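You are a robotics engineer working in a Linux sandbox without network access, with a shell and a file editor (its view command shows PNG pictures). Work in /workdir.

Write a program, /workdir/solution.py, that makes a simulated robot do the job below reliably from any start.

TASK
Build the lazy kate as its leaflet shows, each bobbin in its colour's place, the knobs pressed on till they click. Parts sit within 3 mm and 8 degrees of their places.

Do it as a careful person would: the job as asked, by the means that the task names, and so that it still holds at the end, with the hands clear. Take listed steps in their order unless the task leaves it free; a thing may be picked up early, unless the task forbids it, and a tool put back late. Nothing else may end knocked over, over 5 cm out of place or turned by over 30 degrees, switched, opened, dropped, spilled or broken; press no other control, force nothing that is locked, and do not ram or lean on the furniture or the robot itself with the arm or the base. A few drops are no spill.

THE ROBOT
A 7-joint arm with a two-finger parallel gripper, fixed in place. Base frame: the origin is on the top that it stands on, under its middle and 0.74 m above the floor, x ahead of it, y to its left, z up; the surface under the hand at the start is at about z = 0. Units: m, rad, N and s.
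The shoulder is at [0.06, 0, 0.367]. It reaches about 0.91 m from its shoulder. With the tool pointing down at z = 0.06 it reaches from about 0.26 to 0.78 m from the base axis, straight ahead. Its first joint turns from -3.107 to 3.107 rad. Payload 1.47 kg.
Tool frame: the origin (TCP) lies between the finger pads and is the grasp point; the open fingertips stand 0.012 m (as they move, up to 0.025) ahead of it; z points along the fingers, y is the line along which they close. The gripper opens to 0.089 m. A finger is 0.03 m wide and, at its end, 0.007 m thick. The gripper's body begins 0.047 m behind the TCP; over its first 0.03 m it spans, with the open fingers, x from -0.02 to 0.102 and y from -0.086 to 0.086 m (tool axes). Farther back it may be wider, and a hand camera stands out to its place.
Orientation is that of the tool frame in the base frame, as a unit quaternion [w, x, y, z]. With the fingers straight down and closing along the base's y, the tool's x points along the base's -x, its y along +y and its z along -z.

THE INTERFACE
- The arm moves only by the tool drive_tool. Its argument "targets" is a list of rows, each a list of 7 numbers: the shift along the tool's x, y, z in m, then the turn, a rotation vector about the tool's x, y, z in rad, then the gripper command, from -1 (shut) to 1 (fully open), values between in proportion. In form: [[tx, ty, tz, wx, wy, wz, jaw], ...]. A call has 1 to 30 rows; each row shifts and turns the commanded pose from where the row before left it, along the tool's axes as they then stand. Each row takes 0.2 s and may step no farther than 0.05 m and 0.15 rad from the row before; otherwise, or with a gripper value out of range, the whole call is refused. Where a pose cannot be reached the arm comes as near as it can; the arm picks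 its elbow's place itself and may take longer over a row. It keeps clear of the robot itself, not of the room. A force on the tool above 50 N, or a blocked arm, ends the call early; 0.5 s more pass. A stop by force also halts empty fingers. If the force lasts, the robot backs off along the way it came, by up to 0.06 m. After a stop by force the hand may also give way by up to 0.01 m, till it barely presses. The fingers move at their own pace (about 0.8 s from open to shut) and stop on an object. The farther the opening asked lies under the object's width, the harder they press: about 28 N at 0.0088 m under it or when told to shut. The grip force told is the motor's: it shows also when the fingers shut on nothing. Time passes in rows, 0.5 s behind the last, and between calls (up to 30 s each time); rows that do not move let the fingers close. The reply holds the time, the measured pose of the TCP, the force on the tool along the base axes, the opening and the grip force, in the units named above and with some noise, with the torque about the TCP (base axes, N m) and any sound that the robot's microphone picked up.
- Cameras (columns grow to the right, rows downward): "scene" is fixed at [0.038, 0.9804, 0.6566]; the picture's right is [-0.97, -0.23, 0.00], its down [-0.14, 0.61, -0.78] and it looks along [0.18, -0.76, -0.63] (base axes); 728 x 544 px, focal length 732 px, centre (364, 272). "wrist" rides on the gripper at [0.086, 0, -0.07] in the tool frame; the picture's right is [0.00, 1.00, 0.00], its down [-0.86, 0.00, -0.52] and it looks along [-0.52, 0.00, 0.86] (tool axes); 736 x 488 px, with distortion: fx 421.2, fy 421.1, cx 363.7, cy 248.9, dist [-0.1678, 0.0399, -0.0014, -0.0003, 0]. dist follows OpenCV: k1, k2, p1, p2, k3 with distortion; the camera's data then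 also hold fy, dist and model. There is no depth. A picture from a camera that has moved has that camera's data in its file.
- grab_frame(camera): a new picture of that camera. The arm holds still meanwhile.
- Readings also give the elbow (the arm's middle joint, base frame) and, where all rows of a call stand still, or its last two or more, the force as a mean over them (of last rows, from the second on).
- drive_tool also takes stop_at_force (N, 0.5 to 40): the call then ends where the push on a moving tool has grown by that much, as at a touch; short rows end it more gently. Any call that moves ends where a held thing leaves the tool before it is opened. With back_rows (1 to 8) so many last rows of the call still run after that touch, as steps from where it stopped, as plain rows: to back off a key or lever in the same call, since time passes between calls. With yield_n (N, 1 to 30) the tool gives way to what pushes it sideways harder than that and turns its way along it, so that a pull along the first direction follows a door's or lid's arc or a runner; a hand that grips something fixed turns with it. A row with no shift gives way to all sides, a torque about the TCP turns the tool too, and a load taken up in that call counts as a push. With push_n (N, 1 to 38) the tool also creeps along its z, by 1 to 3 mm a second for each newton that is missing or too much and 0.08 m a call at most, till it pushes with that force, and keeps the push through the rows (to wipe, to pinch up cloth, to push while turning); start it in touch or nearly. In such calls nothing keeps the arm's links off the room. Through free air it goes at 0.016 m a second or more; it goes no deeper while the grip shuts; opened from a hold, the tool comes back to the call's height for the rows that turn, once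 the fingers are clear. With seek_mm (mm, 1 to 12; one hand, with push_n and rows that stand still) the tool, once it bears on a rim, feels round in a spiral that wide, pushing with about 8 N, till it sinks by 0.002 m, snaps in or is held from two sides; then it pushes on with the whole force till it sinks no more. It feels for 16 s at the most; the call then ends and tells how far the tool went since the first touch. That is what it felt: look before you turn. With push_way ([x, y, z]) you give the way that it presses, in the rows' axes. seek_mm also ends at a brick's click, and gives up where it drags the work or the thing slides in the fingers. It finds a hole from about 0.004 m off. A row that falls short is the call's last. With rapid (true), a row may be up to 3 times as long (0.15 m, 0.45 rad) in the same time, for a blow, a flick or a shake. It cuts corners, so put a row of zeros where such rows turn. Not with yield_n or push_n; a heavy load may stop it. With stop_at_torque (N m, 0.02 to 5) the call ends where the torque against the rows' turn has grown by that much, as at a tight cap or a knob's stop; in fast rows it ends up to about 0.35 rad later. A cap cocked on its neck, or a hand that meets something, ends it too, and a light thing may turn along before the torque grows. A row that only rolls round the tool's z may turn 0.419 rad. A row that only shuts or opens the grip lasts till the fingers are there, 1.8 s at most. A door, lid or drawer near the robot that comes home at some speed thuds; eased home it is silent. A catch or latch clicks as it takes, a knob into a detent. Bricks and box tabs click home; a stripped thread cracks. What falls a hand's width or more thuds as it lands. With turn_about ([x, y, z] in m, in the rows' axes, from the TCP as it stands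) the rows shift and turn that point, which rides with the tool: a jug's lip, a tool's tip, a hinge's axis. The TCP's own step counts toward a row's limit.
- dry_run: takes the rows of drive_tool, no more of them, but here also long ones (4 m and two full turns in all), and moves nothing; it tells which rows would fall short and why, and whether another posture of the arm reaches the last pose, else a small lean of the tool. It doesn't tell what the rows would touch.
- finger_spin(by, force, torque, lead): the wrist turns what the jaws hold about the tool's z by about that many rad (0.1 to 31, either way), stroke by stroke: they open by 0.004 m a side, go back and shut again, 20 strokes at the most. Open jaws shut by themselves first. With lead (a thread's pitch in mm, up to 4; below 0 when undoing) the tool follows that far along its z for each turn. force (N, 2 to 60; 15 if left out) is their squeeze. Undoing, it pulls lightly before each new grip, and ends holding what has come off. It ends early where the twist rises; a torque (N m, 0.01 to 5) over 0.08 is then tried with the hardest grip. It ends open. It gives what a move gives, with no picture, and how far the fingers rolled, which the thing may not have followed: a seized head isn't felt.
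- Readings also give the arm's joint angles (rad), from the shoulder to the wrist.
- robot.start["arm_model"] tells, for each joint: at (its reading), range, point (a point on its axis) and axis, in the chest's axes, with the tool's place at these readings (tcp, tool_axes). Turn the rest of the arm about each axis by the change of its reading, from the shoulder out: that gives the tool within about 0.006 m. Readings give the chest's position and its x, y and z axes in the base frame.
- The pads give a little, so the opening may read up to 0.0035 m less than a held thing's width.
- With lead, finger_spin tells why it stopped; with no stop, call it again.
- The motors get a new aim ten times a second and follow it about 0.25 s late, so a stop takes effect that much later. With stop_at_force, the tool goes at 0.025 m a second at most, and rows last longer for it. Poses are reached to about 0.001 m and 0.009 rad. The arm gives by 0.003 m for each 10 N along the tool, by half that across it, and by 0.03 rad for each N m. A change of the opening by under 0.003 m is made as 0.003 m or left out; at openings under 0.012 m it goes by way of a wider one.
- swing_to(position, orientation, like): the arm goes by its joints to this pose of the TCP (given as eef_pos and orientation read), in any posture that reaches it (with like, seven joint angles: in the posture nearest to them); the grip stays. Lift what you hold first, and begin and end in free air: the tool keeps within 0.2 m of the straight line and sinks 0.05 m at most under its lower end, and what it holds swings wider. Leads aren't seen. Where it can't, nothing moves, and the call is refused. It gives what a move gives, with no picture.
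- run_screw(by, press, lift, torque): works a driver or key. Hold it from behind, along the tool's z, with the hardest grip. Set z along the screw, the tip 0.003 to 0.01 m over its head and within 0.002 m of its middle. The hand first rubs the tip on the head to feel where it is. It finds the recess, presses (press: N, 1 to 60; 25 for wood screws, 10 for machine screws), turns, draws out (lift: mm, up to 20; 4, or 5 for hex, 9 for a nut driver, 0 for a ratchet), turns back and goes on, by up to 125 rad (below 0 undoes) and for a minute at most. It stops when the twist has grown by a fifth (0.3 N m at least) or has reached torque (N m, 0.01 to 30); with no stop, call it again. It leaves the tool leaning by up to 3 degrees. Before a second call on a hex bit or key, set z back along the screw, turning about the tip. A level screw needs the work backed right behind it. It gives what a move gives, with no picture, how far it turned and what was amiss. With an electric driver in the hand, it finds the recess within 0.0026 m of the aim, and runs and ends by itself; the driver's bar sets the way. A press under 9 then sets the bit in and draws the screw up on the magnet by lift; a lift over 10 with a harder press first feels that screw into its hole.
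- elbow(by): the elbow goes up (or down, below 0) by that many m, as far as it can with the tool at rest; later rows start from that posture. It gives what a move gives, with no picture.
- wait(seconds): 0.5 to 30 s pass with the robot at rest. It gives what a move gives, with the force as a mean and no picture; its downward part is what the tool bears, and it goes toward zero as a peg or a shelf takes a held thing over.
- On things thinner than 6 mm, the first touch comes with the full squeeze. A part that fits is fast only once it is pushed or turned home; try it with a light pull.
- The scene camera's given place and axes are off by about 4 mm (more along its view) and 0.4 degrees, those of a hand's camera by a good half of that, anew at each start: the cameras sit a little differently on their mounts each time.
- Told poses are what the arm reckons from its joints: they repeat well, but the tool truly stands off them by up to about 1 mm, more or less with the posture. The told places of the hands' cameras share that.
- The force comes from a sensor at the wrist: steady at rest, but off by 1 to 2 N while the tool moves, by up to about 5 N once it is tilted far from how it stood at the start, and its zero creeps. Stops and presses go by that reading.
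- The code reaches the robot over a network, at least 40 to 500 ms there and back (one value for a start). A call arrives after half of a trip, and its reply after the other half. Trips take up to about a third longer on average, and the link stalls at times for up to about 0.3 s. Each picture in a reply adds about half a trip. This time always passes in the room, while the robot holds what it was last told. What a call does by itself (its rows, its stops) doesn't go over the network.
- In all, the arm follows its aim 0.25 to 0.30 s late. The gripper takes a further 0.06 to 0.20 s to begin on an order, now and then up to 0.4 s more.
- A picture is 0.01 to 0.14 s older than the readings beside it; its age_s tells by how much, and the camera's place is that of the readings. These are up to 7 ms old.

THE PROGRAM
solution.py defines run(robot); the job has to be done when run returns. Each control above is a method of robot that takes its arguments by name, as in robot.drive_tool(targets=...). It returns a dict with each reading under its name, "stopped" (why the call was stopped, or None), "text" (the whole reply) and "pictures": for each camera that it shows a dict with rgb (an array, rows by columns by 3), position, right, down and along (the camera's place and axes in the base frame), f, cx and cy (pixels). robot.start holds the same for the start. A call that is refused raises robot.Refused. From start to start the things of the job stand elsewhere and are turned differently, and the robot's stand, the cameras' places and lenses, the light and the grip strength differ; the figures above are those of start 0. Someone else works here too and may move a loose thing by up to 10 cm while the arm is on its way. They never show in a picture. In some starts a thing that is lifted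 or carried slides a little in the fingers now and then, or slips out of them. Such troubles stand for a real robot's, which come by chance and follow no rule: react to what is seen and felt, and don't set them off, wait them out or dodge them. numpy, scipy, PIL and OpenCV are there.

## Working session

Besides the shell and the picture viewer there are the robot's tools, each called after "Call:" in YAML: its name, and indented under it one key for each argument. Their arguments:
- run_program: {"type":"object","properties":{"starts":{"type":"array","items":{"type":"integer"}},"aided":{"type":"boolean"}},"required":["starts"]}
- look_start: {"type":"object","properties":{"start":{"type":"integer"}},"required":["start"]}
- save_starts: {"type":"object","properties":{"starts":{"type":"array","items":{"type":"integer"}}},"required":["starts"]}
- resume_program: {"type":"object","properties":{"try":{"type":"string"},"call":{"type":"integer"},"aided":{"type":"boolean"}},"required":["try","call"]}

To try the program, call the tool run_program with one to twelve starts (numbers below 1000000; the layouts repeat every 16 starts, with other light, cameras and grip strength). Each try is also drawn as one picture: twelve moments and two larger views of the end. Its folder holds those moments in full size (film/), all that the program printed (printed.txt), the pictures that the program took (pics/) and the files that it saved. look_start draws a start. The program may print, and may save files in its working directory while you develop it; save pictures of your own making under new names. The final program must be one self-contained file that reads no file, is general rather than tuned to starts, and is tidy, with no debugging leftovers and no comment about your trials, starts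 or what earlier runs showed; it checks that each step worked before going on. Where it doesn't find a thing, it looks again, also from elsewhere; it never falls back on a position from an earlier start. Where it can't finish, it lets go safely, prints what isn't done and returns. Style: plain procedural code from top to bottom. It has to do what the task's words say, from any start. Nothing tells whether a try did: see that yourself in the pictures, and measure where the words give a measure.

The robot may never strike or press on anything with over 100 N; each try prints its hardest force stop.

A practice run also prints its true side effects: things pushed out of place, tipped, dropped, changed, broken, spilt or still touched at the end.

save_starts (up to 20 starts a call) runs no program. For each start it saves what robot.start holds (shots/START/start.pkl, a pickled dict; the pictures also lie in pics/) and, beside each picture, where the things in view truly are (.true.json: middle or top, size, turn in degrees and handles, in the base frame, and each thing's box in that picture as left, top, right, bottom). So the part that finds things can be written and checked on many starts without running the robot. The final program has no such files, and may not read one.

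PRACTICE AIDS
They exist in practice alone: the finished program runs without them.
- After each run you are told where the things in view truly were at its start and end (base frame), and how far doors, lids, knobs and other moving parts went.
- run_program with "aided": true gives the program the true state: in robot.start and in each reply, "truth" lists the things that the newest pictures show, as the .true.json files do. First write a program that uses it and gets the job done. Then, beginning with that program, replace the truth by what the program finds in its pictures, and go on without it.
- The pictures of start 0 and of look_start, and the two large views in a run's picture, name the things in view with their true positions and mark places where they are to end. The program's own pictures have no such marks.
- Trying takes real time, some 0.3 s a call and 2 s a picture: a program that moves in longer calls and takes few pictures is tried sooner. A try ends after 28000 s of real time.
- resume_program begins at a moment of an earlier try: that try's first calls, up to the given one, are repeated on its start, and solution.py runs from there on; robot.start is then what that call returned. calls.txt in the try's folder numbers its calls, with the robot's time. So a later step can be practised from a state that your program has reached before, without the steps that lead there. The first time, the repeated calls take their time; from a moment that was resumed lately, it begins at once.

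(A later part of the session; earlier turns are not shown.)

View /workdir/dev/m_scene0.png

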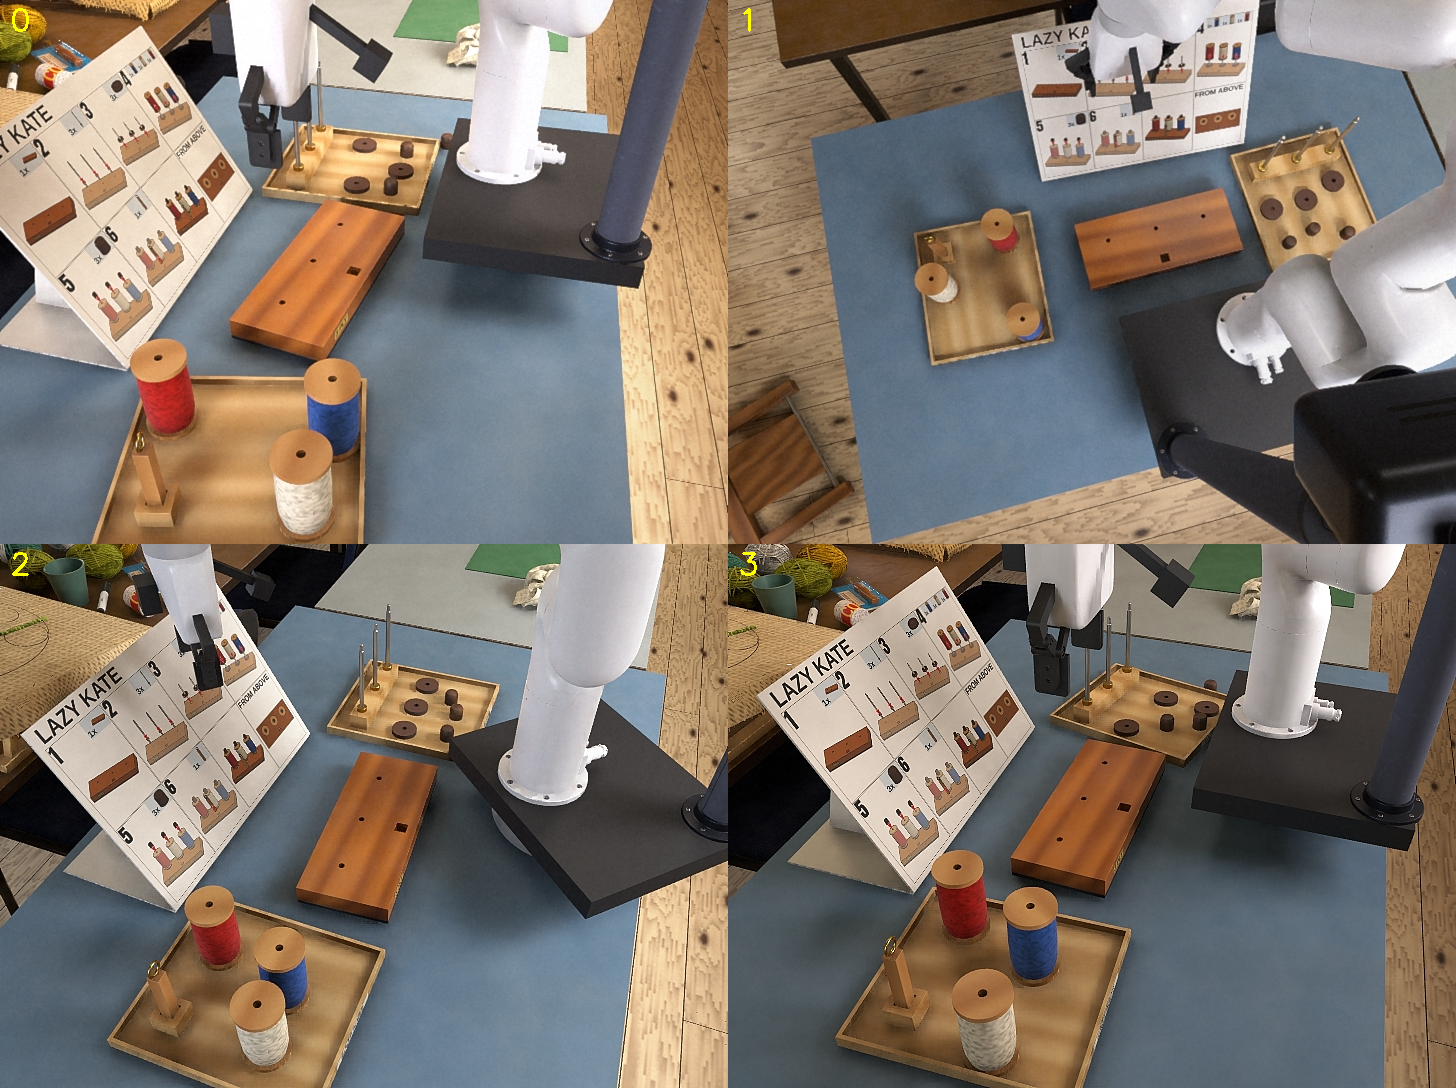

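View /workdir/dev/m_scene1.png

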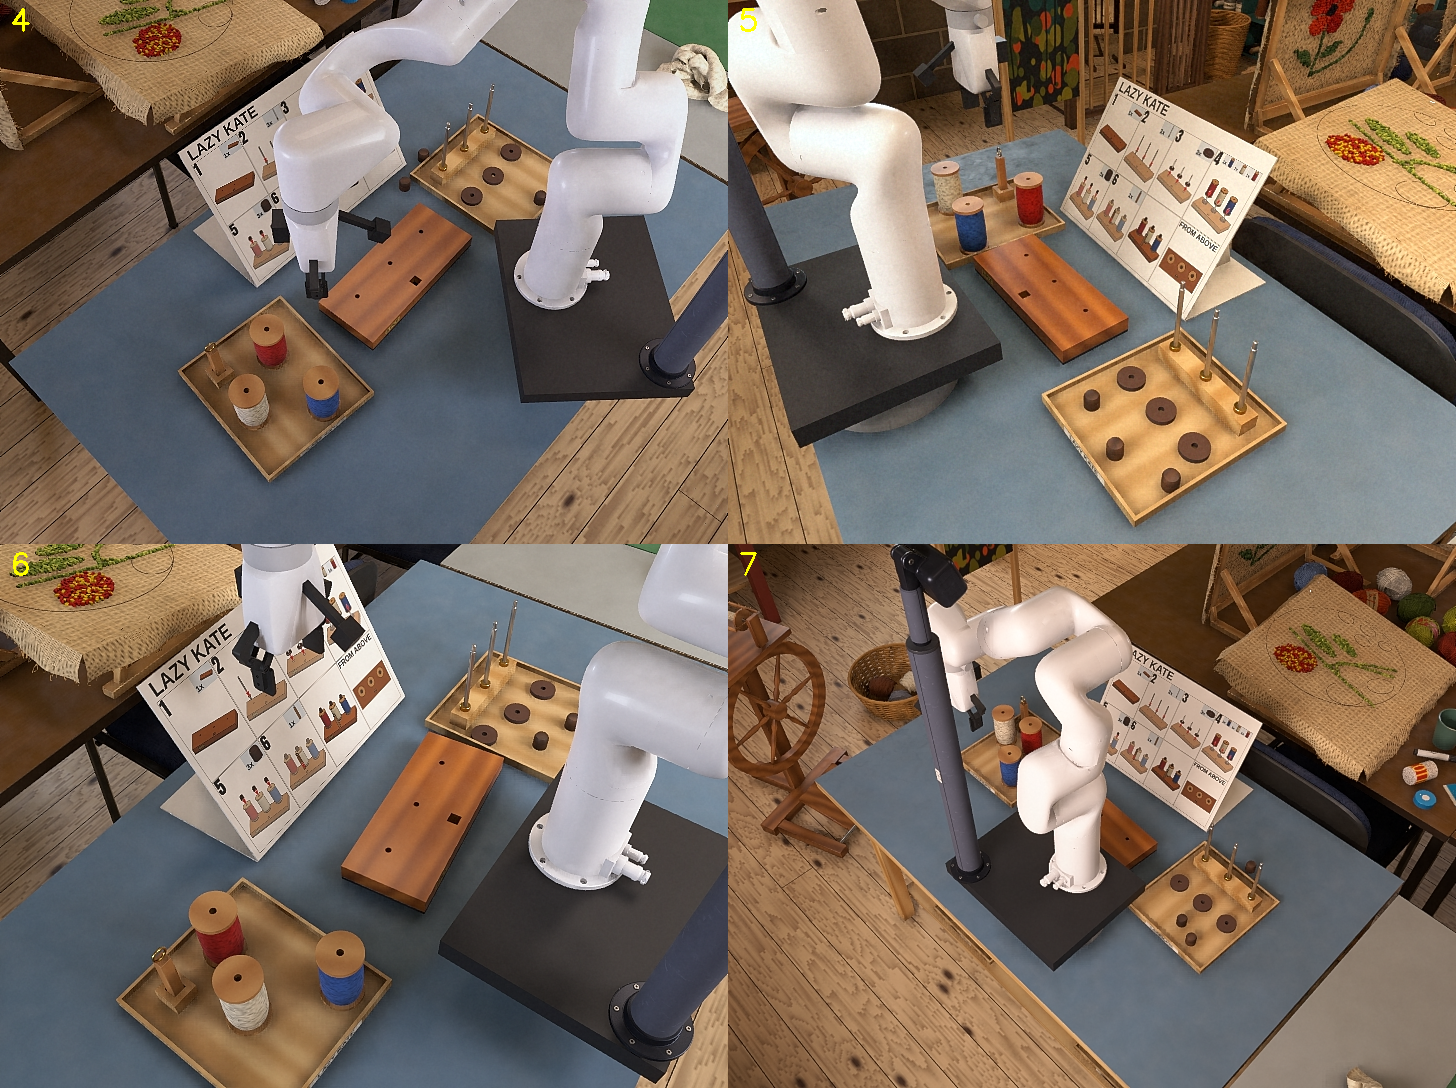

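View /workdir/dev/m_scene2.png

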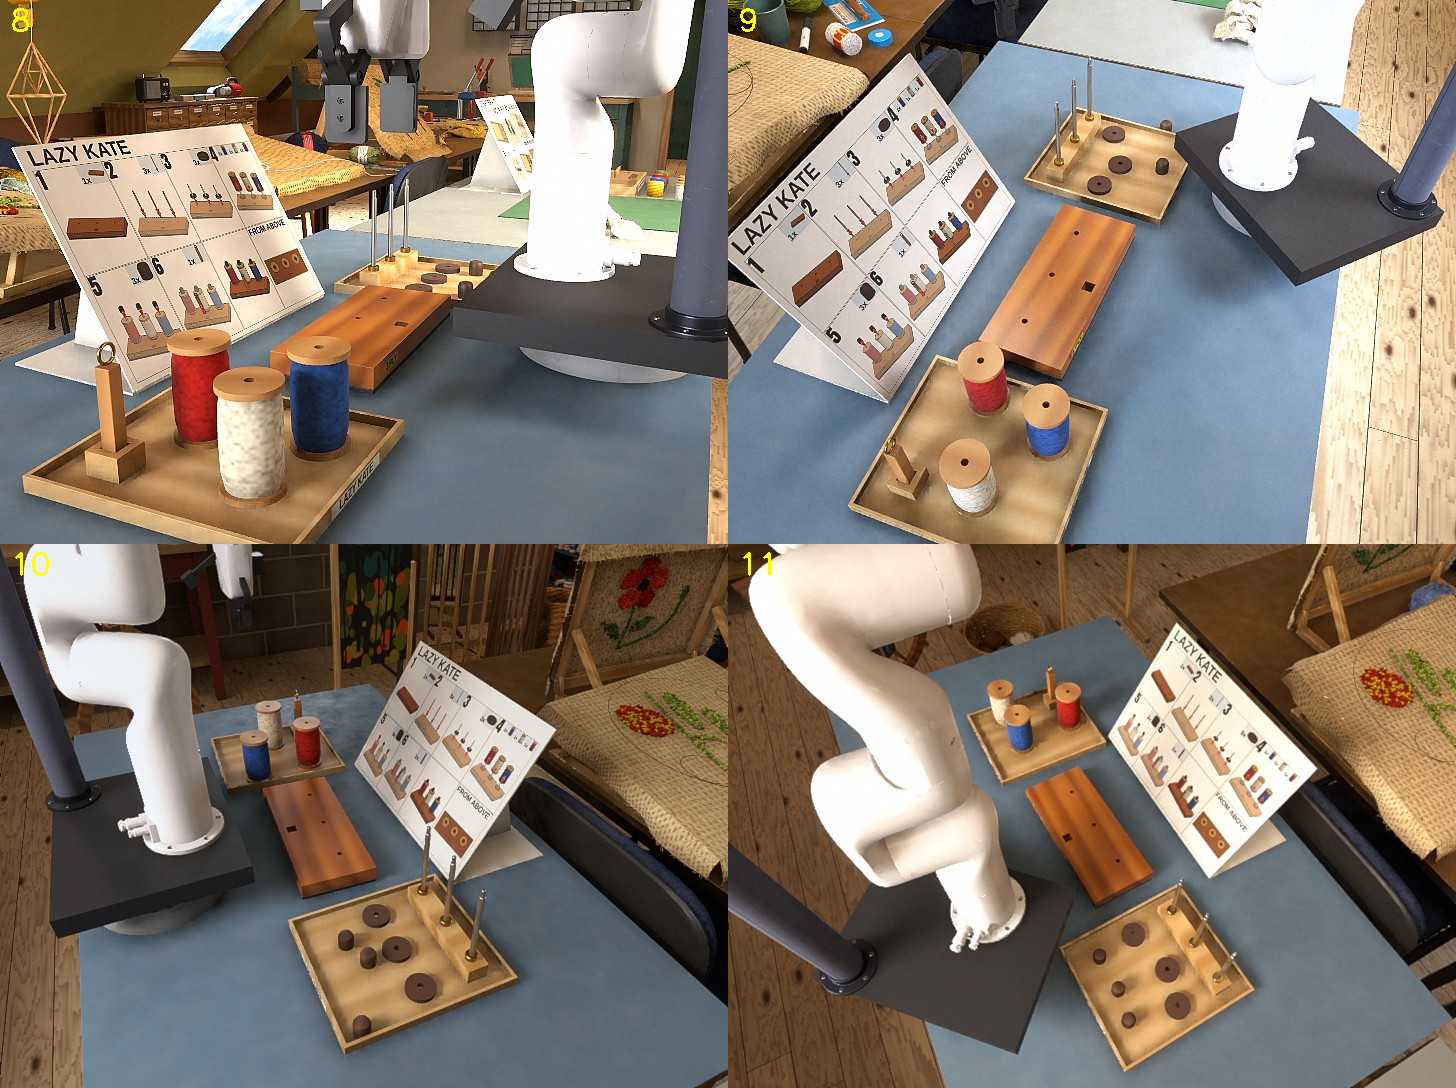

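View /workdir/dev/m_scene3.png

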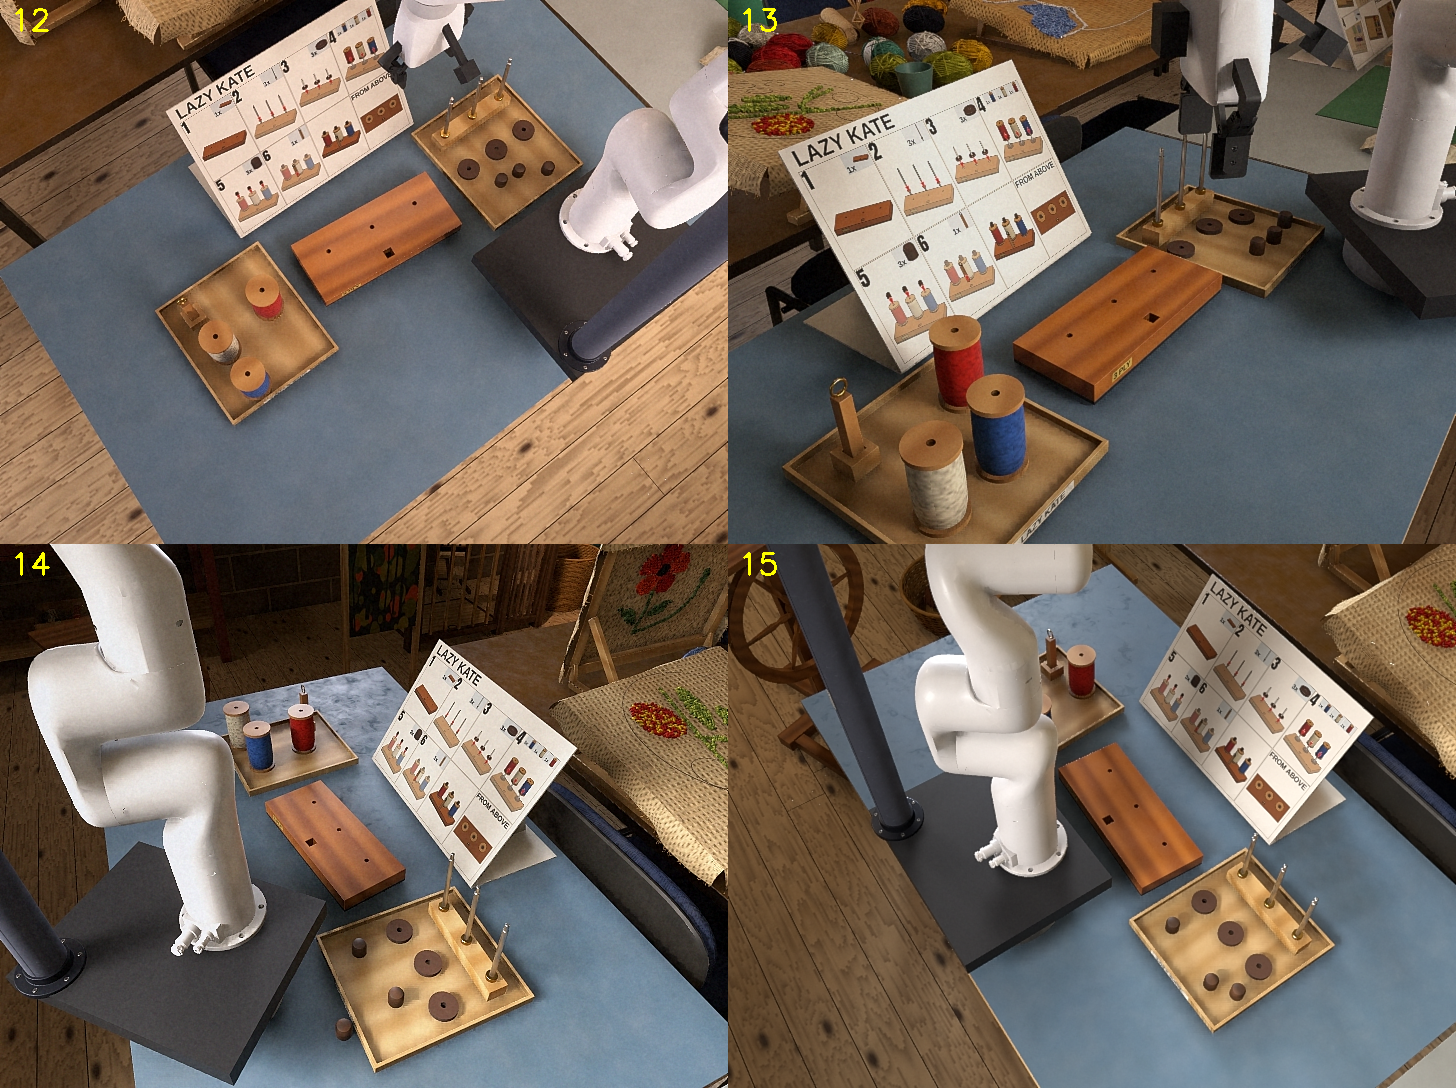

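```bash
cd /workdir && cat > dev/lib0.py <<'E'
import numpy as np, cv2, pickle
from scipy.spatial.transform import Rotation as Rot
def quat(R):
    q=Rot.from_matrix(R).as_quat(); return [float(q[3]),float(q[0]),float(q[1]),float(q[2])]
def pose(r):
    q=r['orientation']; return np.array(r['eef_pos'],float),Rot.from_quat([q[1],q[2],q[3],q[0]]).as_matrix()
def down(yaw,tilt=0.0):
    # yaw: heading of the camera's look (tool -x); tilt>0: fingers point along the heading
    return Rot.from_euler('z',yaw).as_matrix()@Rot.from_euler('y',-tilt).as_matrix()@np.diag([-1.,1,-1])
CAM=np.array([0.086,0,-0.07]); LOOK=np.array([-0.52,0,0.854])
def view(target,dist,R):
    return np.array(target)-R@(CAM+LOOK*dist)
def rows_to(p0,R0,p1,R1,jaw,step=0.04,astep=0.12):
    rv=Rot.from_matrix(R0.T@R1).as_rotvec()
    n=int(max(1,np.ceil(np.linalg.norm(p1-p0)/step),np.ceil(np.linalg.norm(rv)/astep)))
    out=[];R=R0
    for i in range(n):
        out.append([*map(float,R.T@(p1-p0)/n),*map(float,rv/n),float(jaw)])
        R=R@Rot.from_rotvec(rv/n).as_matrix()
    return out
E
cat dev/lib0.py > solution.py && cat >> solution.py <<'E'
def run(robot):
    S={'r':robot.start}
    print(robot.start.keys())
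    print(robot.start.get('truth'))
    def go(p,R,jaw=1):
        p0,R0=pose(S['r'])
        rows=rows_to(p0,R0,np.array(p,float),R,jaw)
        for i in range(0,len(rows),30):
            S['r']=robot.drive_tool(targets=rows[i:i+30])
        print('go',np.round(p,4),S['r']['text'].replace('\n',' | '),list(S['r'].get('pictures',{}).keys()))
    def snap():
        r=robot.grab_frame(camera='wrist'); print(r.keys(), r['text'].replace('\n',' | '))
        return r
    # leaflet
    R=down(0,np.radians(20))
    go([0.33,0.22,0.33],R); 
    go(view([0.53,0.22,0.16],0.33,R),R); snap()
    R=down(0,np.radians(25))
    go(view([0.50,0.28,0.08],0.19,R),R); snap()
    go(view([0.50,0.12,0.08],0.19,R),R); snap()
    go(view([0.56,0.12,0.19],0.19,R),R); snap()
    go(view([0.56,0.28,0.19],0.19,R),R); snap()
    R=down(0,0)
    go([0.33,0.22,0.25],R)
    go(view([0.28,0.214,0.034],0.16,R),R); snap()
    R=down(0,np.radians(-31))
    go(view([0.27,0.214,0.034],0.16,R),R); snap()
    R=down(0,0)
    go([0.33,0.1,0.25],R)
    go([0.37,-0.094,0.22],R); snap()
    go([0.30,-0.094,0.22],R); snap()
    go([0.30,-0.094,0.08],R); snap()
    go([0.27,-0.094,0.25],R)
    R=down(0,np.radians(45))
    go([0.33,-0.094,0.20],R);snap()
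    go([0.35,-0.094,0.13],R);snap()
    go([0.33,-0.094,0.25],R)
    R=down(0,0)
    go([0.33,0.2,0.25],R)
    go([0.33,0.55,0.25],R);snap()
    go([0.337,0.609,0.16],R);snap()
    go([0.374,0.497,0.15],R);snap()
    r=robot.dry_run(targets=[[0,0,0.05,0,0,0,1],[-0.6,0,0,0,0,0,1]]); print(r)
    r=robot.swing_to(position=[0.3,0.3,0.3],orientation=quat(down(0.5))); print({k:v for k,v in r.items() if k!='pictures'})
E
```

```text
(no output)
```

Call:
run_program:
  starts: [0]
  aided: true

```text
start 0: the program ran to its end; ended at 47 s after 38 calls; force stops 0; side effects: none; picture: runs/003_start0/film.png
truly, at the start (base frame, m): kate base middle [0.273, 0.214, 0.017], turned -99.0 degrees; bobbin rod middle [0.383, -0.024, 0.087], turned -90.0 degrees; leather brake disc middle [0.286, -0.032, 0.01], turned 82.0 degrees; plying bobbin middle [0.374, 0.497, 0.056], turned 43.0 degrees; bobbin rod middle [0.383, -0.094, 0.087], turned -90.0 degrees; leather brake disc middle [0.223, -0.093, 0.01], turned -88.0 degrees; plying bobbin middle [0.192, 0.581, 0.056], turned -93.0 degrees; bobbin rod middle [0.383, -0.164, 0.087], turned -90.0 degrees; leather brake disc middle [0.303, -0.166, 0.01], turned -90.0 degrees; plying bobbin middle [0.188, 0.484, 0.056], turned -68.0 degrees; yarn guide middle [0.337, 0.609, 0.068], turned -78.0 degrees; rod knob middle [0.228, -0.029, 0.019], turned -90.0 degrees; rod knob middle [0.224, -0.155, 0.019], turned 70.0 degrees; rod knob middle [0.16, -0.213, 0.013], turned -91.0 degrees; lazy kate tray middle [0.276, 0.533, 0.015], turned -78.0 degrees; lazy kate leaflet middle [0.554, 0.222, 0.133], turned -91.0 degrees
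truly, at the end (base frame, m): kate base middle [0.273, 0.214, 0.017], turned -99.0 degrees; bobbin rod middle [0.383, -0.024, 0.087], turned -90.0 degrees; leather brake disc middle [0.286, -0.032, 0.01], turned 82.0 degrees; plying bobbin middle [0.374, 0.497, 0.056], turned 43.0 degrees; bobbin rod middle [0.383, -0.094, 0.087], turned -90.0 degrees; leather brake disc middle [0.223, -0.093, 0.01], turned -88.0 degrees; plying bobbin middle [0.192, 0.581, 0.056], turned -93.0 degrees; bobbin rod middle [0.383, -0.164, 0.087], turned -90.0 degrees; leather brake disc middle [0.303, -0.166, 0.01], turned -90.0 degrees; plying bobbin middle [0.188, 0.484, 0.056], turned -68.0 degrees; yarn guide middle [0.337, 0.609, 0.068], turned -78.0 degrees; rod knob middle [0.228, -0.029, 0.019], turned -90.0 degrees; rod knob middle [0.224, -0.155, 0.019], turned 70.0 degrees; rod knob middle [0.16, -0.213, 0.013], turned -91.0 degrees; lazy kate leaflet middle [0.554, 0.222, 0.133], turned -91.0 degrees; lazy kate tray middle [0.276, 0.533, 0.015], turned -78.0 degrees
.302, -0.557, 2.386, -0.185, 1.021, -2.595], 'elbow': [0.0841, -0.0471, 0.66], 'chest position': [0.0, -0.0003, 0.3671], 'chest axes': [[1.0, 0.0, 0.0], [0.0, 1.0, 0.0], [0.0, 0.0, 1.0]], 'truth': [{'name': 'kate base', 'centre': [0.273, 0.214, 0.017], 'size': [0.3, 0.13, 0.034], 'yaw': -99.0, 'tilt': 0, 'foot_top_z': [0.0, 0.034]}, {'name': 'bobbin rod', 'centre': [0.383, -0.024, 0.087], 'size': [0.018, 0.018, 0.154], 'yaw': -90.0, 'tilt': 0, 'foot_top_z': [0.01, 0.164]}, {'name': 'leather brake disc', 'centre': [0.286, -0.032, 0.01], 'size': [0.044, 0.044, 0.008], 'yaw': 82.0, 'tilt': 0, 'foot_top_z': [0.006, 0.014]}, {'name': 'plying bobbin', 'centre': [0.374, 0.497, 0.056], 'size': [0.058, 0.058, 0.1], 'yaw':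 43.0, 'tilt': 0, 'foot_top_z': [0.006, 0.106]}, {'name': 'bobbin rod', 'centre': [0.383, -0.094, 0.087], 'size': [0.018, 0.018, 0.154], 'yaw': -90.0, 'tilt': 0, 'foot_top_z': [0.01, 0.164]}, {'name': 'leather brake disc', 'centre': [0.223, -0.093, 0.01], 'size': [0.044, 0.044, 0.008], 'yaw': -88.0, 'tilt': 0, 'foot_top_z': [0.006, 0.014]}, {'name': 'plying bobbin', 'centre': [0.192, 0.581, 0.056], 'size': [0.058, 0.058, 0.1], 'yaw': -93.0, 'tilt': 0, 'foot_top_z': [0.006, 0.106]}, {'name': 'bobbin rod', 'centre': [0.383, -0.164, 0.087], 'size': [0.018, 0.018, 0.154], 'yaw': -90.0, 'tilt': 0, 'foot_top_z': [0.01, 0.164]}, {'name': 'leather brake disc', 'centre': [0.303, -0.166, 0.01], 'size': [0.044, 0.044, 0.008], 'yaw': -90.0, 'tilt': 0, 'foot_top_z': [0.006, 0.014]}, {'name': 'plying bobbin', 'centre': [0.188, 0.484, 0.056], 'size': [0.058, 0.058, 0.1], 'yaw': -68.0, 'tilt': 0, 'foot_top_z': [0.006, 0.106]}, {'name': 'yarn guide', 'centre': [0.337, 0.609, 0.068], 'size': [0.018, 0.016, 0.116], 'yaw': -78.0, 'tilt': 0, 'foot_top_z': [0.01, 0.126]}, {'name': 'rod knob', 'centre': [0.228, -0.029, 0.019], 'size': [0.024, 0.024, 0.025], 'yaw': -90.0, 'tilt': 0, 'foot_top_z': [0.006, 0.031]}, {'name': 'rod knob', 'centre': [0.224, -0.155, 0.019], 'size': [0.024, 0.024, 0.025], 'yaw': 70.0, 'tilt': 0, 'foot_top_z': [0.006, 0.031]}, {'name': 'rod knob', 'centre': [0.16, -0.213, 0.013], 'size': [0.024, 0.024, 0.025], 'yaw': -91.0, 'tilt': 0, 'foot_top_z': [0.0, 0.025]}, {'name': 'lazy kate leaflet', 'centre': [0.554, 0.222, 0.133], 'size': [0.42, 0.193, 0.265], 'yaw': -91.0, 'tilt': 0, 'foot_top_z': [0.0, 0.265]}, {'name': 'lazy kate tray', 'centre': [0.276, 0.533, 0.015], 'size': [0.23, 0.26, 0.03], 'yaw': -78.0, 'tilt': 0, 'foot_top_z': [0.0, 0.03]}]}
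```

```bash
cd /workdir && ls runs/003_start0 runs/003_start0/pics | head -80; cut -c1-700 runs/003_start0/printed.txt | sed -n '1p;3,9p'; tail -3 runs/003_start0/printed.txt | cut -c1-900; head -5 runs/003_start0/calls.txt | cut -c1-300
```

```text
runs/003_start0:
calls.txt
film
film.png
pics
printed.txt
solution.py

runs/003_start0/pics:
000_scene.json
000_scene.png
000_wrist.json
000_wrist.png
003_wrist.json
003_wrist.png
006_wrist.json
006_wrist.png
008_wrist.json
008_wrist.png
010_wrist.json
010_wrist.png
013_wrist.json
013_wrist.png
016_wrist.json
016_wrist.png
019_wrist.json
019_wrist.png
022_wrist.json
022_wrist.png
025_wrist.json
025_wrist.png
027_wrist.json
027_wrist.png
031_wrist.json
031_wrist.png
033_wrist.json
033_wrist.png
038_wrist.json
038_wrist.png
041_wrist.json
041_wrist.png
043_wrist.json
043_wrist.png
dict_keys(['stopped', 'text', 'time_s', 'eef_pos', 'orientation', 'force', 'torque', 'gripper_width', 'grip_force', 'joint angles', 'elbow', 'chest position', 'chest axes', 'truth', 'pictures', 'arm_model'])
go [0.33 0.22 0.33] time_s: 1.6 | eef_pos: [0.3299, 0.2192, 0.3302] | orientation: [0.174, -0.002, 0.985, 0.0] | force: [-0.3, 0.2, 0.3] | torque: [-0.04, -0.03, -0.03] | gripper_width: 0.0889 | grip_force: 0.1 | joint angles: [0.775, -0.616, 0.035, 2.667, -0.302, 0.866, -2.169] | elbow: [-0.0321, -0.087, 0.636] | joints allow a turn about the tool's z of: [3.491, -1.571] | chest position: [0.0, -0.0002, 0.3671] | chest axes: [[1.0, 0.0, 0.0], [0.0, 1.0, 0.0], [0.0, 0.0, 1.0]] []
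go [0.3771 0.22   0.3298] time_s: 2.8 | eef_pos: [0.3778, 0.2202, 0.3296] | orientation: [0.174, 0.002, 0.985, -0.002] | force: [0.1, 0.0, 0.2] | torque: [0.0, 0.01, -0.01] | gripper_width: 0.0889 | grip_force: 0.0 | joint angles: [0.733, -0.469, -0.024, 2.569, -0.335, 0.805, -2.224] | elbow: [-0.0031, -0.058, 0.6521] | joints allow a turn about the tool's z of: [4.712, -1.396] | chest position: [0.0, -0.0002, 0.3671] | chest axes: [[1.0, 0.0, 0.0], [0.0, 1.0, 0.0], [0.0, 0.0, 1.0]] []
dict_keys(['stopped', 'text', 'taken', 'truth', 'pictures']) taken
go [0.4494 0.28   0.1582] time_s: 5.1 | eef_pos: [0.4486, 0.2811, 0.1583] | orientation: [0.215, -0.001, 0.977, 0.003] | force: [-0.2, 0.2, 0.1] | torque: [-0.03, -0.01, -0.04] | gripper_width: 0.0889 | grip_force: 0.1 | joint angles: [0.621, 0.218, -0.002, 2.409, -1.018, 0.286, -1.567] | elbow: [0.1529, 0.0669, 0.6421] | joints allow a turn about the tool's z of: [6.109, -1.571] | chest position: [0.0, -0.0002, 0.3671] | chest axes: [[1.0, 0.0, 0.0], [0.0, 1.0, 0.0], [0.0, 0.0, 1.0]] []
dict_keys(['stopped', 'text', 'taken', 'truth', 'pictures']) taken
go [0.4494 0.12   0.1582] time_s: 7.5 | eef_pos: [0.4486, 0.1201, 0.1581] | orientation: [0.218, 0.0, 0.976, -0.001] | force: [-0.2, 0.4, 0.4] | torque: [-0.04, 0.0, -0.02] | gripper_width: 0.0889 | grip_force: 0.1 | joint angles: [0.386, 0.054, -0.23, 2.644, -1.395, 0.058, -1.599] | elbow: [0.1271, 0.014, 0.6571] | joints allow a turn about the tool's z of: [4.712, -1.396] | chest position: [0.0, -0.0002, 0.3671] | chest axes: [[1.0, -0.0001, 0.0], [0.0001, 1.0, 0.0], [0.0, 0.0, 1.0]] []
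dict_keys(['stopped', 'text', 'taken', 'truth', 'pictures']) taken
dict_keys(['stopped', 'text', 'taken', 'truth', 'pictures']) taken
{'stopped': None, 'text': 'would fall short: row 2 (row 2: the arm is stretched; short by 0.387 m and 0.0 rad; no clear posture reaches the last pose from here)', 'would fall short': 'row 2 (row 2: the arm is stretched; short by 0.387 m and 0.0 rad; no clear posture reaches the last pose from here)', 'truth': [{'name': 'kate base', 'centre': [0.273, 0.214, 0.017], 'size': [0.3, 0.13, 0.034], 'yaw': -99.0, 'tilt': 0, 'foot_top_z': [0.0, 0.034]}, {'name': 'bobbin rod', 'centre': [0.383, -0.024, 0.087], 'size': [0.018, 0.018, 0.154], 'yaw': -90.0, 'tilt': 0, 'foot_top_z': [0.01, 0.164]}, {'name': 'leather brake disc', 'centre': [0.286, -0.032, 0.01], 'size': [0.044, 0.044, 0.008], 'yaw': 82.0, 'tilt': 0, 'foot_top_z': [0.006, 0.014]}, {'name': 'plying bobbin', 'centre': [0.374, 0.497, 0.056], 'size': [0.058, 0.058, 0.1], 'yaw': 43.0, 'tilt': 0, 'foot_top_z': [0.006, 0.106]}, {'name': 'bobbi
{'stopped': None, 'text': 'time_s: 47.3\neef_pos: [0.3004, 0.2999, 0.3001]\norientation: [0.001, -0.248, 0.969, 0.001]\nforce: [0.5, -0.2, 0.2]\ntorque: [0.02, 0.08, 0.0]\ngripper_width: 0.0889\ngrip_force: 0.1\njoint angles: [1.487, -0.302, -0.557, 2.386, -0.185, 1.021, -2.595]\nelbow: [0.0841, -0.0471, 0.66]\nchest position: [0.0, -0.0003, 0.3671]\nchest axes: [[1.0, 0.0, 0.0], [0.0, 1.0, 0.0], [0.0, 0.0, 1.0]]', 'time_s': 47.3, 'eef_pos': [0.3004, 0.2999, 0.3001], 'orientation': [0.001, -0.248, 0.969, 0.001], 'force': [0.5, -0.2, 0.2], 'torque': [0.02, 0.08, 0.0], 'gripper_width': 0.0889, 'grip_force': 0.1, 'joint angles': [1.487, -0.302, -0.557, 2.386, -0.185, 1.021, -2.595], 'elbow': [0.0841, -0.0471, 0.66], 'chest position': [0.0, -0.0003, 0.3671], 'chest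 axes': [[1.0, 0.0, 0.0], [0.0, 1.0, 0.0], [0.0, 0.0, 1.0]], 'truth': [{'name': 'kate base', 'centre': [0.273, 0.214, 0.017], 'si
1 1.6 s drive_tool
2 2.8 s drive_tool
3 3.1 s grab_frame
4 5.1 s drive_tool
5 5.4 s grab_frame
```

View /workdir/runs/003_start0/film.png

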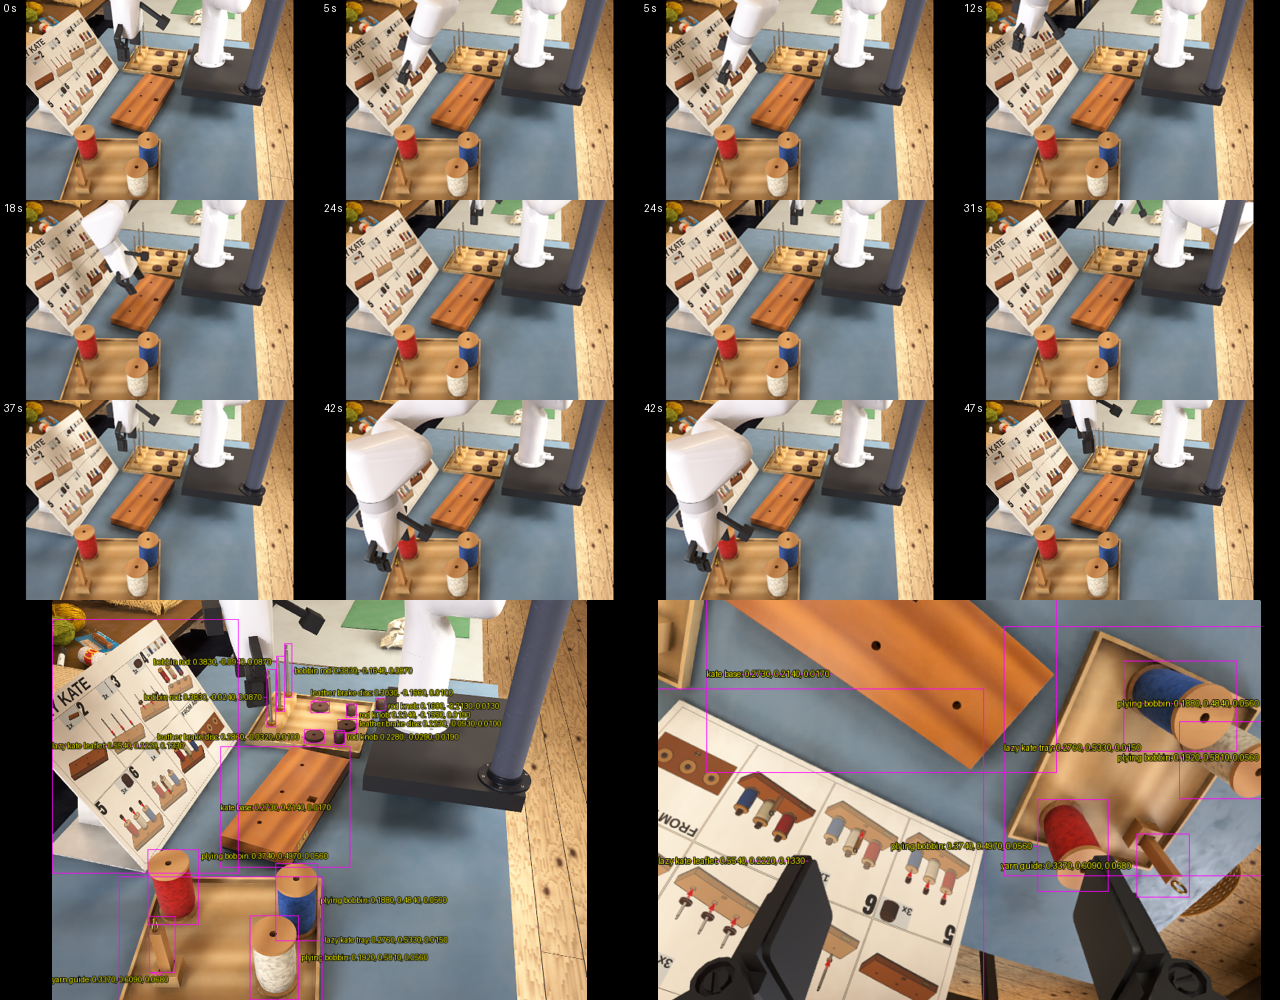

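```bash
cd /workdir && grep '^go' runs/003_start0/printed.txt | cut -c1-330 | sed -e 's/| force.*joint angles/ja/' -e 's/| elbow.*//' | cut -c1-260; grep -i -o 'stopped[^|]*|\|fell[^|]*|' runs/003_start0/printed.txt | cut -c1-300| head; cat > dev/tile.py <<'E'
import sys,cv2,numpy as np
out=sys.argv[1]; cols=int(sys.argv[2]); sc=float(sys.argv[3]); rot=int(sys.argv[4]); fs=sys.argv[5:]
ims=[]
for f in fs:
    im=cv2.imread(f)
    if rot: im=im[::-1,::-1].copy()
    im=cv2.resize(im,(int(736*sc),int(736*sc*im.shape[0]/im.shape[1])),interpolation=cv2.INTER_AREA if sc<1 else cv2.INTER_CUBIC)
    cv2.putText(im,f.split('/')[-1][:12],(5,18),0,0.6,(0,255,255),2); ims.append(im)
H=max(i.shape[0] for i in ims); ims=[cv2.copyMakeBorder(i,0,H-i.shape[0],0,0,0) for i in ims]
while len(ims)%cols: ims.append(ims[0]*0)
cv2.imwrite(out,np.vstack([np.hstack(ims[i:i+cols]) for i in range(0,len(ims),cols)]))
E
P=runs/003_start0/pics; python3 dev/tile.py dev/a.png 2 1 1 $P/013_wrist.png $P/010_wrist.png $P/006_wrist.png $P/008_wrist.png; python3 dev/tile.py dev/b.png 2 1 1 $P/016_wrist.png $P/019_wrist.png $P/022_wrist.png $P/027_wrist.png $P/031_wrist.png $P/033_wrist.png;  python3 dev/tile.py dev/c.png 2 1 1 $P/041_wrist.png $P/043_wrist.png
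```

```text
go [0.33 0.22 0.33] time_s: 1.6 | eef_pos: [0.3299, 0.2192, 0.3302] | orientation: [0.174, -0.002, 0.985, 0.0] ja: [0.775, -0.616, 0.035, 2.667, -0.302, 0.866, -2.169] 
go [0.3771 0.22   0.3298] time_s: 2.8 | eef_pos: [0.3778, 0.2202, 0.3296] | orientation: [0.174, 0.002, 0.985, -0.002] ja: [0.733, -0.469, -0.024, 2.569, -0.335, 0.805, -2.224] 
go [0.4494 0.28   0.1582] time_s: 5.1 | eef_pos: [0.4486, 0.2811, 0.1583] | orientation: [0.215, -0.001, 0.977, 0.003] ja: [0.621, 0.218, -0.002, 2.409, -1.018, 0.286, -1.567] 
go [0.4494 0.12   0.1582] time_s: 7.5 | eef_pos: [0.4486, 0.1201, 0.1581] | orientation: [0.218, 0.0, 0.976, -0.001] ja: [0.386, 0.054, -0.23, 2.644, -1.395, 0.058, -1.599] 
go [0.5094 0.12   0.2682] time_s: 9.6 | eef_pos: [0.5094, 0.1199, 0.2686] | orientation: [0.216, 0.0, 0.976, -0.002] ja: [0.503, -0.15, -0.237, 2.538, -0.433, 0.356, -2.505] 
go [0.5094 0.28   0.2682] time_s: 11.9 | eef_pos: [0.509, 0.2802, 0.269] | orientation: [0.216, 0.002, 0.976, 0.001] ja: [0.632, 0.077, -0.024, 2.253, -0.517, 0.503, -2.112] 
go [0.33 0.22 0.25] time_s: 14.3 | eef_pos: [0.3301, 0.2192, 0.2497] | orientation: [0.003, -0.001, 1.0, -0.001] ja: [0.766, -0.307, -0.082, 2.592, -0.038, 0.853, -2.429] 
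go [0.2828 0.214  0.1006] time_s: 15.9 | eef_pos: [0.2833, 0.2143, 0.1013] | orientation: [-0.004, 0.0, 1.0, 0.002] ja: [0.81, 0.049, -0.042, 2.819, 0.035, 0.279, -2.407] 
go [0.3067 0.214  0.0897] time_s: 18.3 | eef_pos: [0.3064, 0.2138, 0.0902] | orientation: [-0.265, 0.0, 0.964, 0.001] ja: [0.585, 0.37, -0.024, 2.353, 0.361, 0.918, -2.876] 
go [0.33 0.1  0.25] time_s: 20.7 | eef_pos: [0.3299, 0.1004, 0.2494] | orientation: [-0.001, 0.0, 1.0, -0.002] ja: [0.459, -0.541, -0.103, 2.77, -0.072, 0.916, -2.726] 
go [ 0.37  -0.094  0.22 ] time_s: 22.7 | eef_pos: [0.3705, -0.0938, 0.22] | orientation: [-0.001, 0.0, 1.0, 0.0] ja: [0.552, -0.48, -0.867, 2.681, -0.489, 0.85, -3.06] 
go [ 0.3   -0.094  0.22 ] time_s: 24.5 | eef_pos: [0.3006, -0.094, 0.2199] | orientation: [0.002, 0.001, 1.0, 0.0] ja: [0.422, -0.86, -0.855, 2.866, -0.717, 1.052, -2.955] 
go [ 0.3   -0.094  0.08 ] time_s: 26.8 | eef_pos: [0.2985, -0.0934, 0.0797] | orientation: [-0.001, 0.001, 1.0, 0.003] ja: [1.218, -0.335, -1.901, 2.885, -1.143, 0.346, -2.721] 
go [ 0.27  -0.094  0.25 ] time_s: 29.2 | eef_pos: [0.2699, -0.0936, 0.2501] | orientation: [0.0, 0.0, 1.0, -0.001] ja: [0.41, -1.126, -0.792, 2.876, -0.726, 1.319, -2.925] 
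go [ 0.33  -0.094  0.2  ] time_s: 31.3 | eef_pos: [0.3109, -0.0948, 0.2184] | orientation: [0.249, 0.0, 0.969, 0.002] ja: [0.215, -1.981, -1.47, 3.159, -1.569, 1.487, -2.927] 
go [ 0.35  -0.094  0.13 ] time_s: 32.8 | eef_pos: [0.3128, -0.0954, 0.2151] | orientation: [0.251, -0.004, 0.968, 0.003] ja: [0.199, -1.89, -1.473, 3.157, -1.564, 1.391, -2.943] 
go [ 0.33  -0.094  0.25 ] time_s: 34.3 | eef_pos: [0.3155, -0.0956, 0.2179] | orientation: [0.258, -0.004, 0.966, 0.003] ja: [0.202, -1.894, -1.471, 3.156, -1.569, 1.381, -2.939] 
go [0.33 0.2  0.25] time_s: 36.8 | eef_pos: [0.3308, 0.2003, 0.25] | orientation: [0.002, 0.004, 1.0, -0.003] ja: [1.998, -1.073, -1.183, 2.536, -0.986, 1.37, -1.702] 
go [0.33 0.55 0.25] time_s: 40.3 | eef_pos: [0.3284, 0.5496, 0.2508] | orientation: [-0.001, -0.003, 1.0, 0.003] ja: [1.464, 0.588, -0.457, 1.511, 0.283, 1.103, -2.199] 
go [0.337 0.609 0.16 ] time_s: 42.4 | eef_pos: [0.3369, 0.6086, 0.1602] | orientation: [-0.001, 0.002, 1.0, -0.002] ja: [1.393, 0.918, -0.394, 1.215, 0.356, 1.079, -2.169] 
go [0.374 0.497 0.15 ] time_s: 44.5 | eef_pos: [0.3745, 0.498, 0.1507] | orientation: [-0.001, 0.0, 1.0, 0.002] ja: [1.391, 0.665, -0.456, 1.709, 0.374, 0.852, -2.368] 
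```

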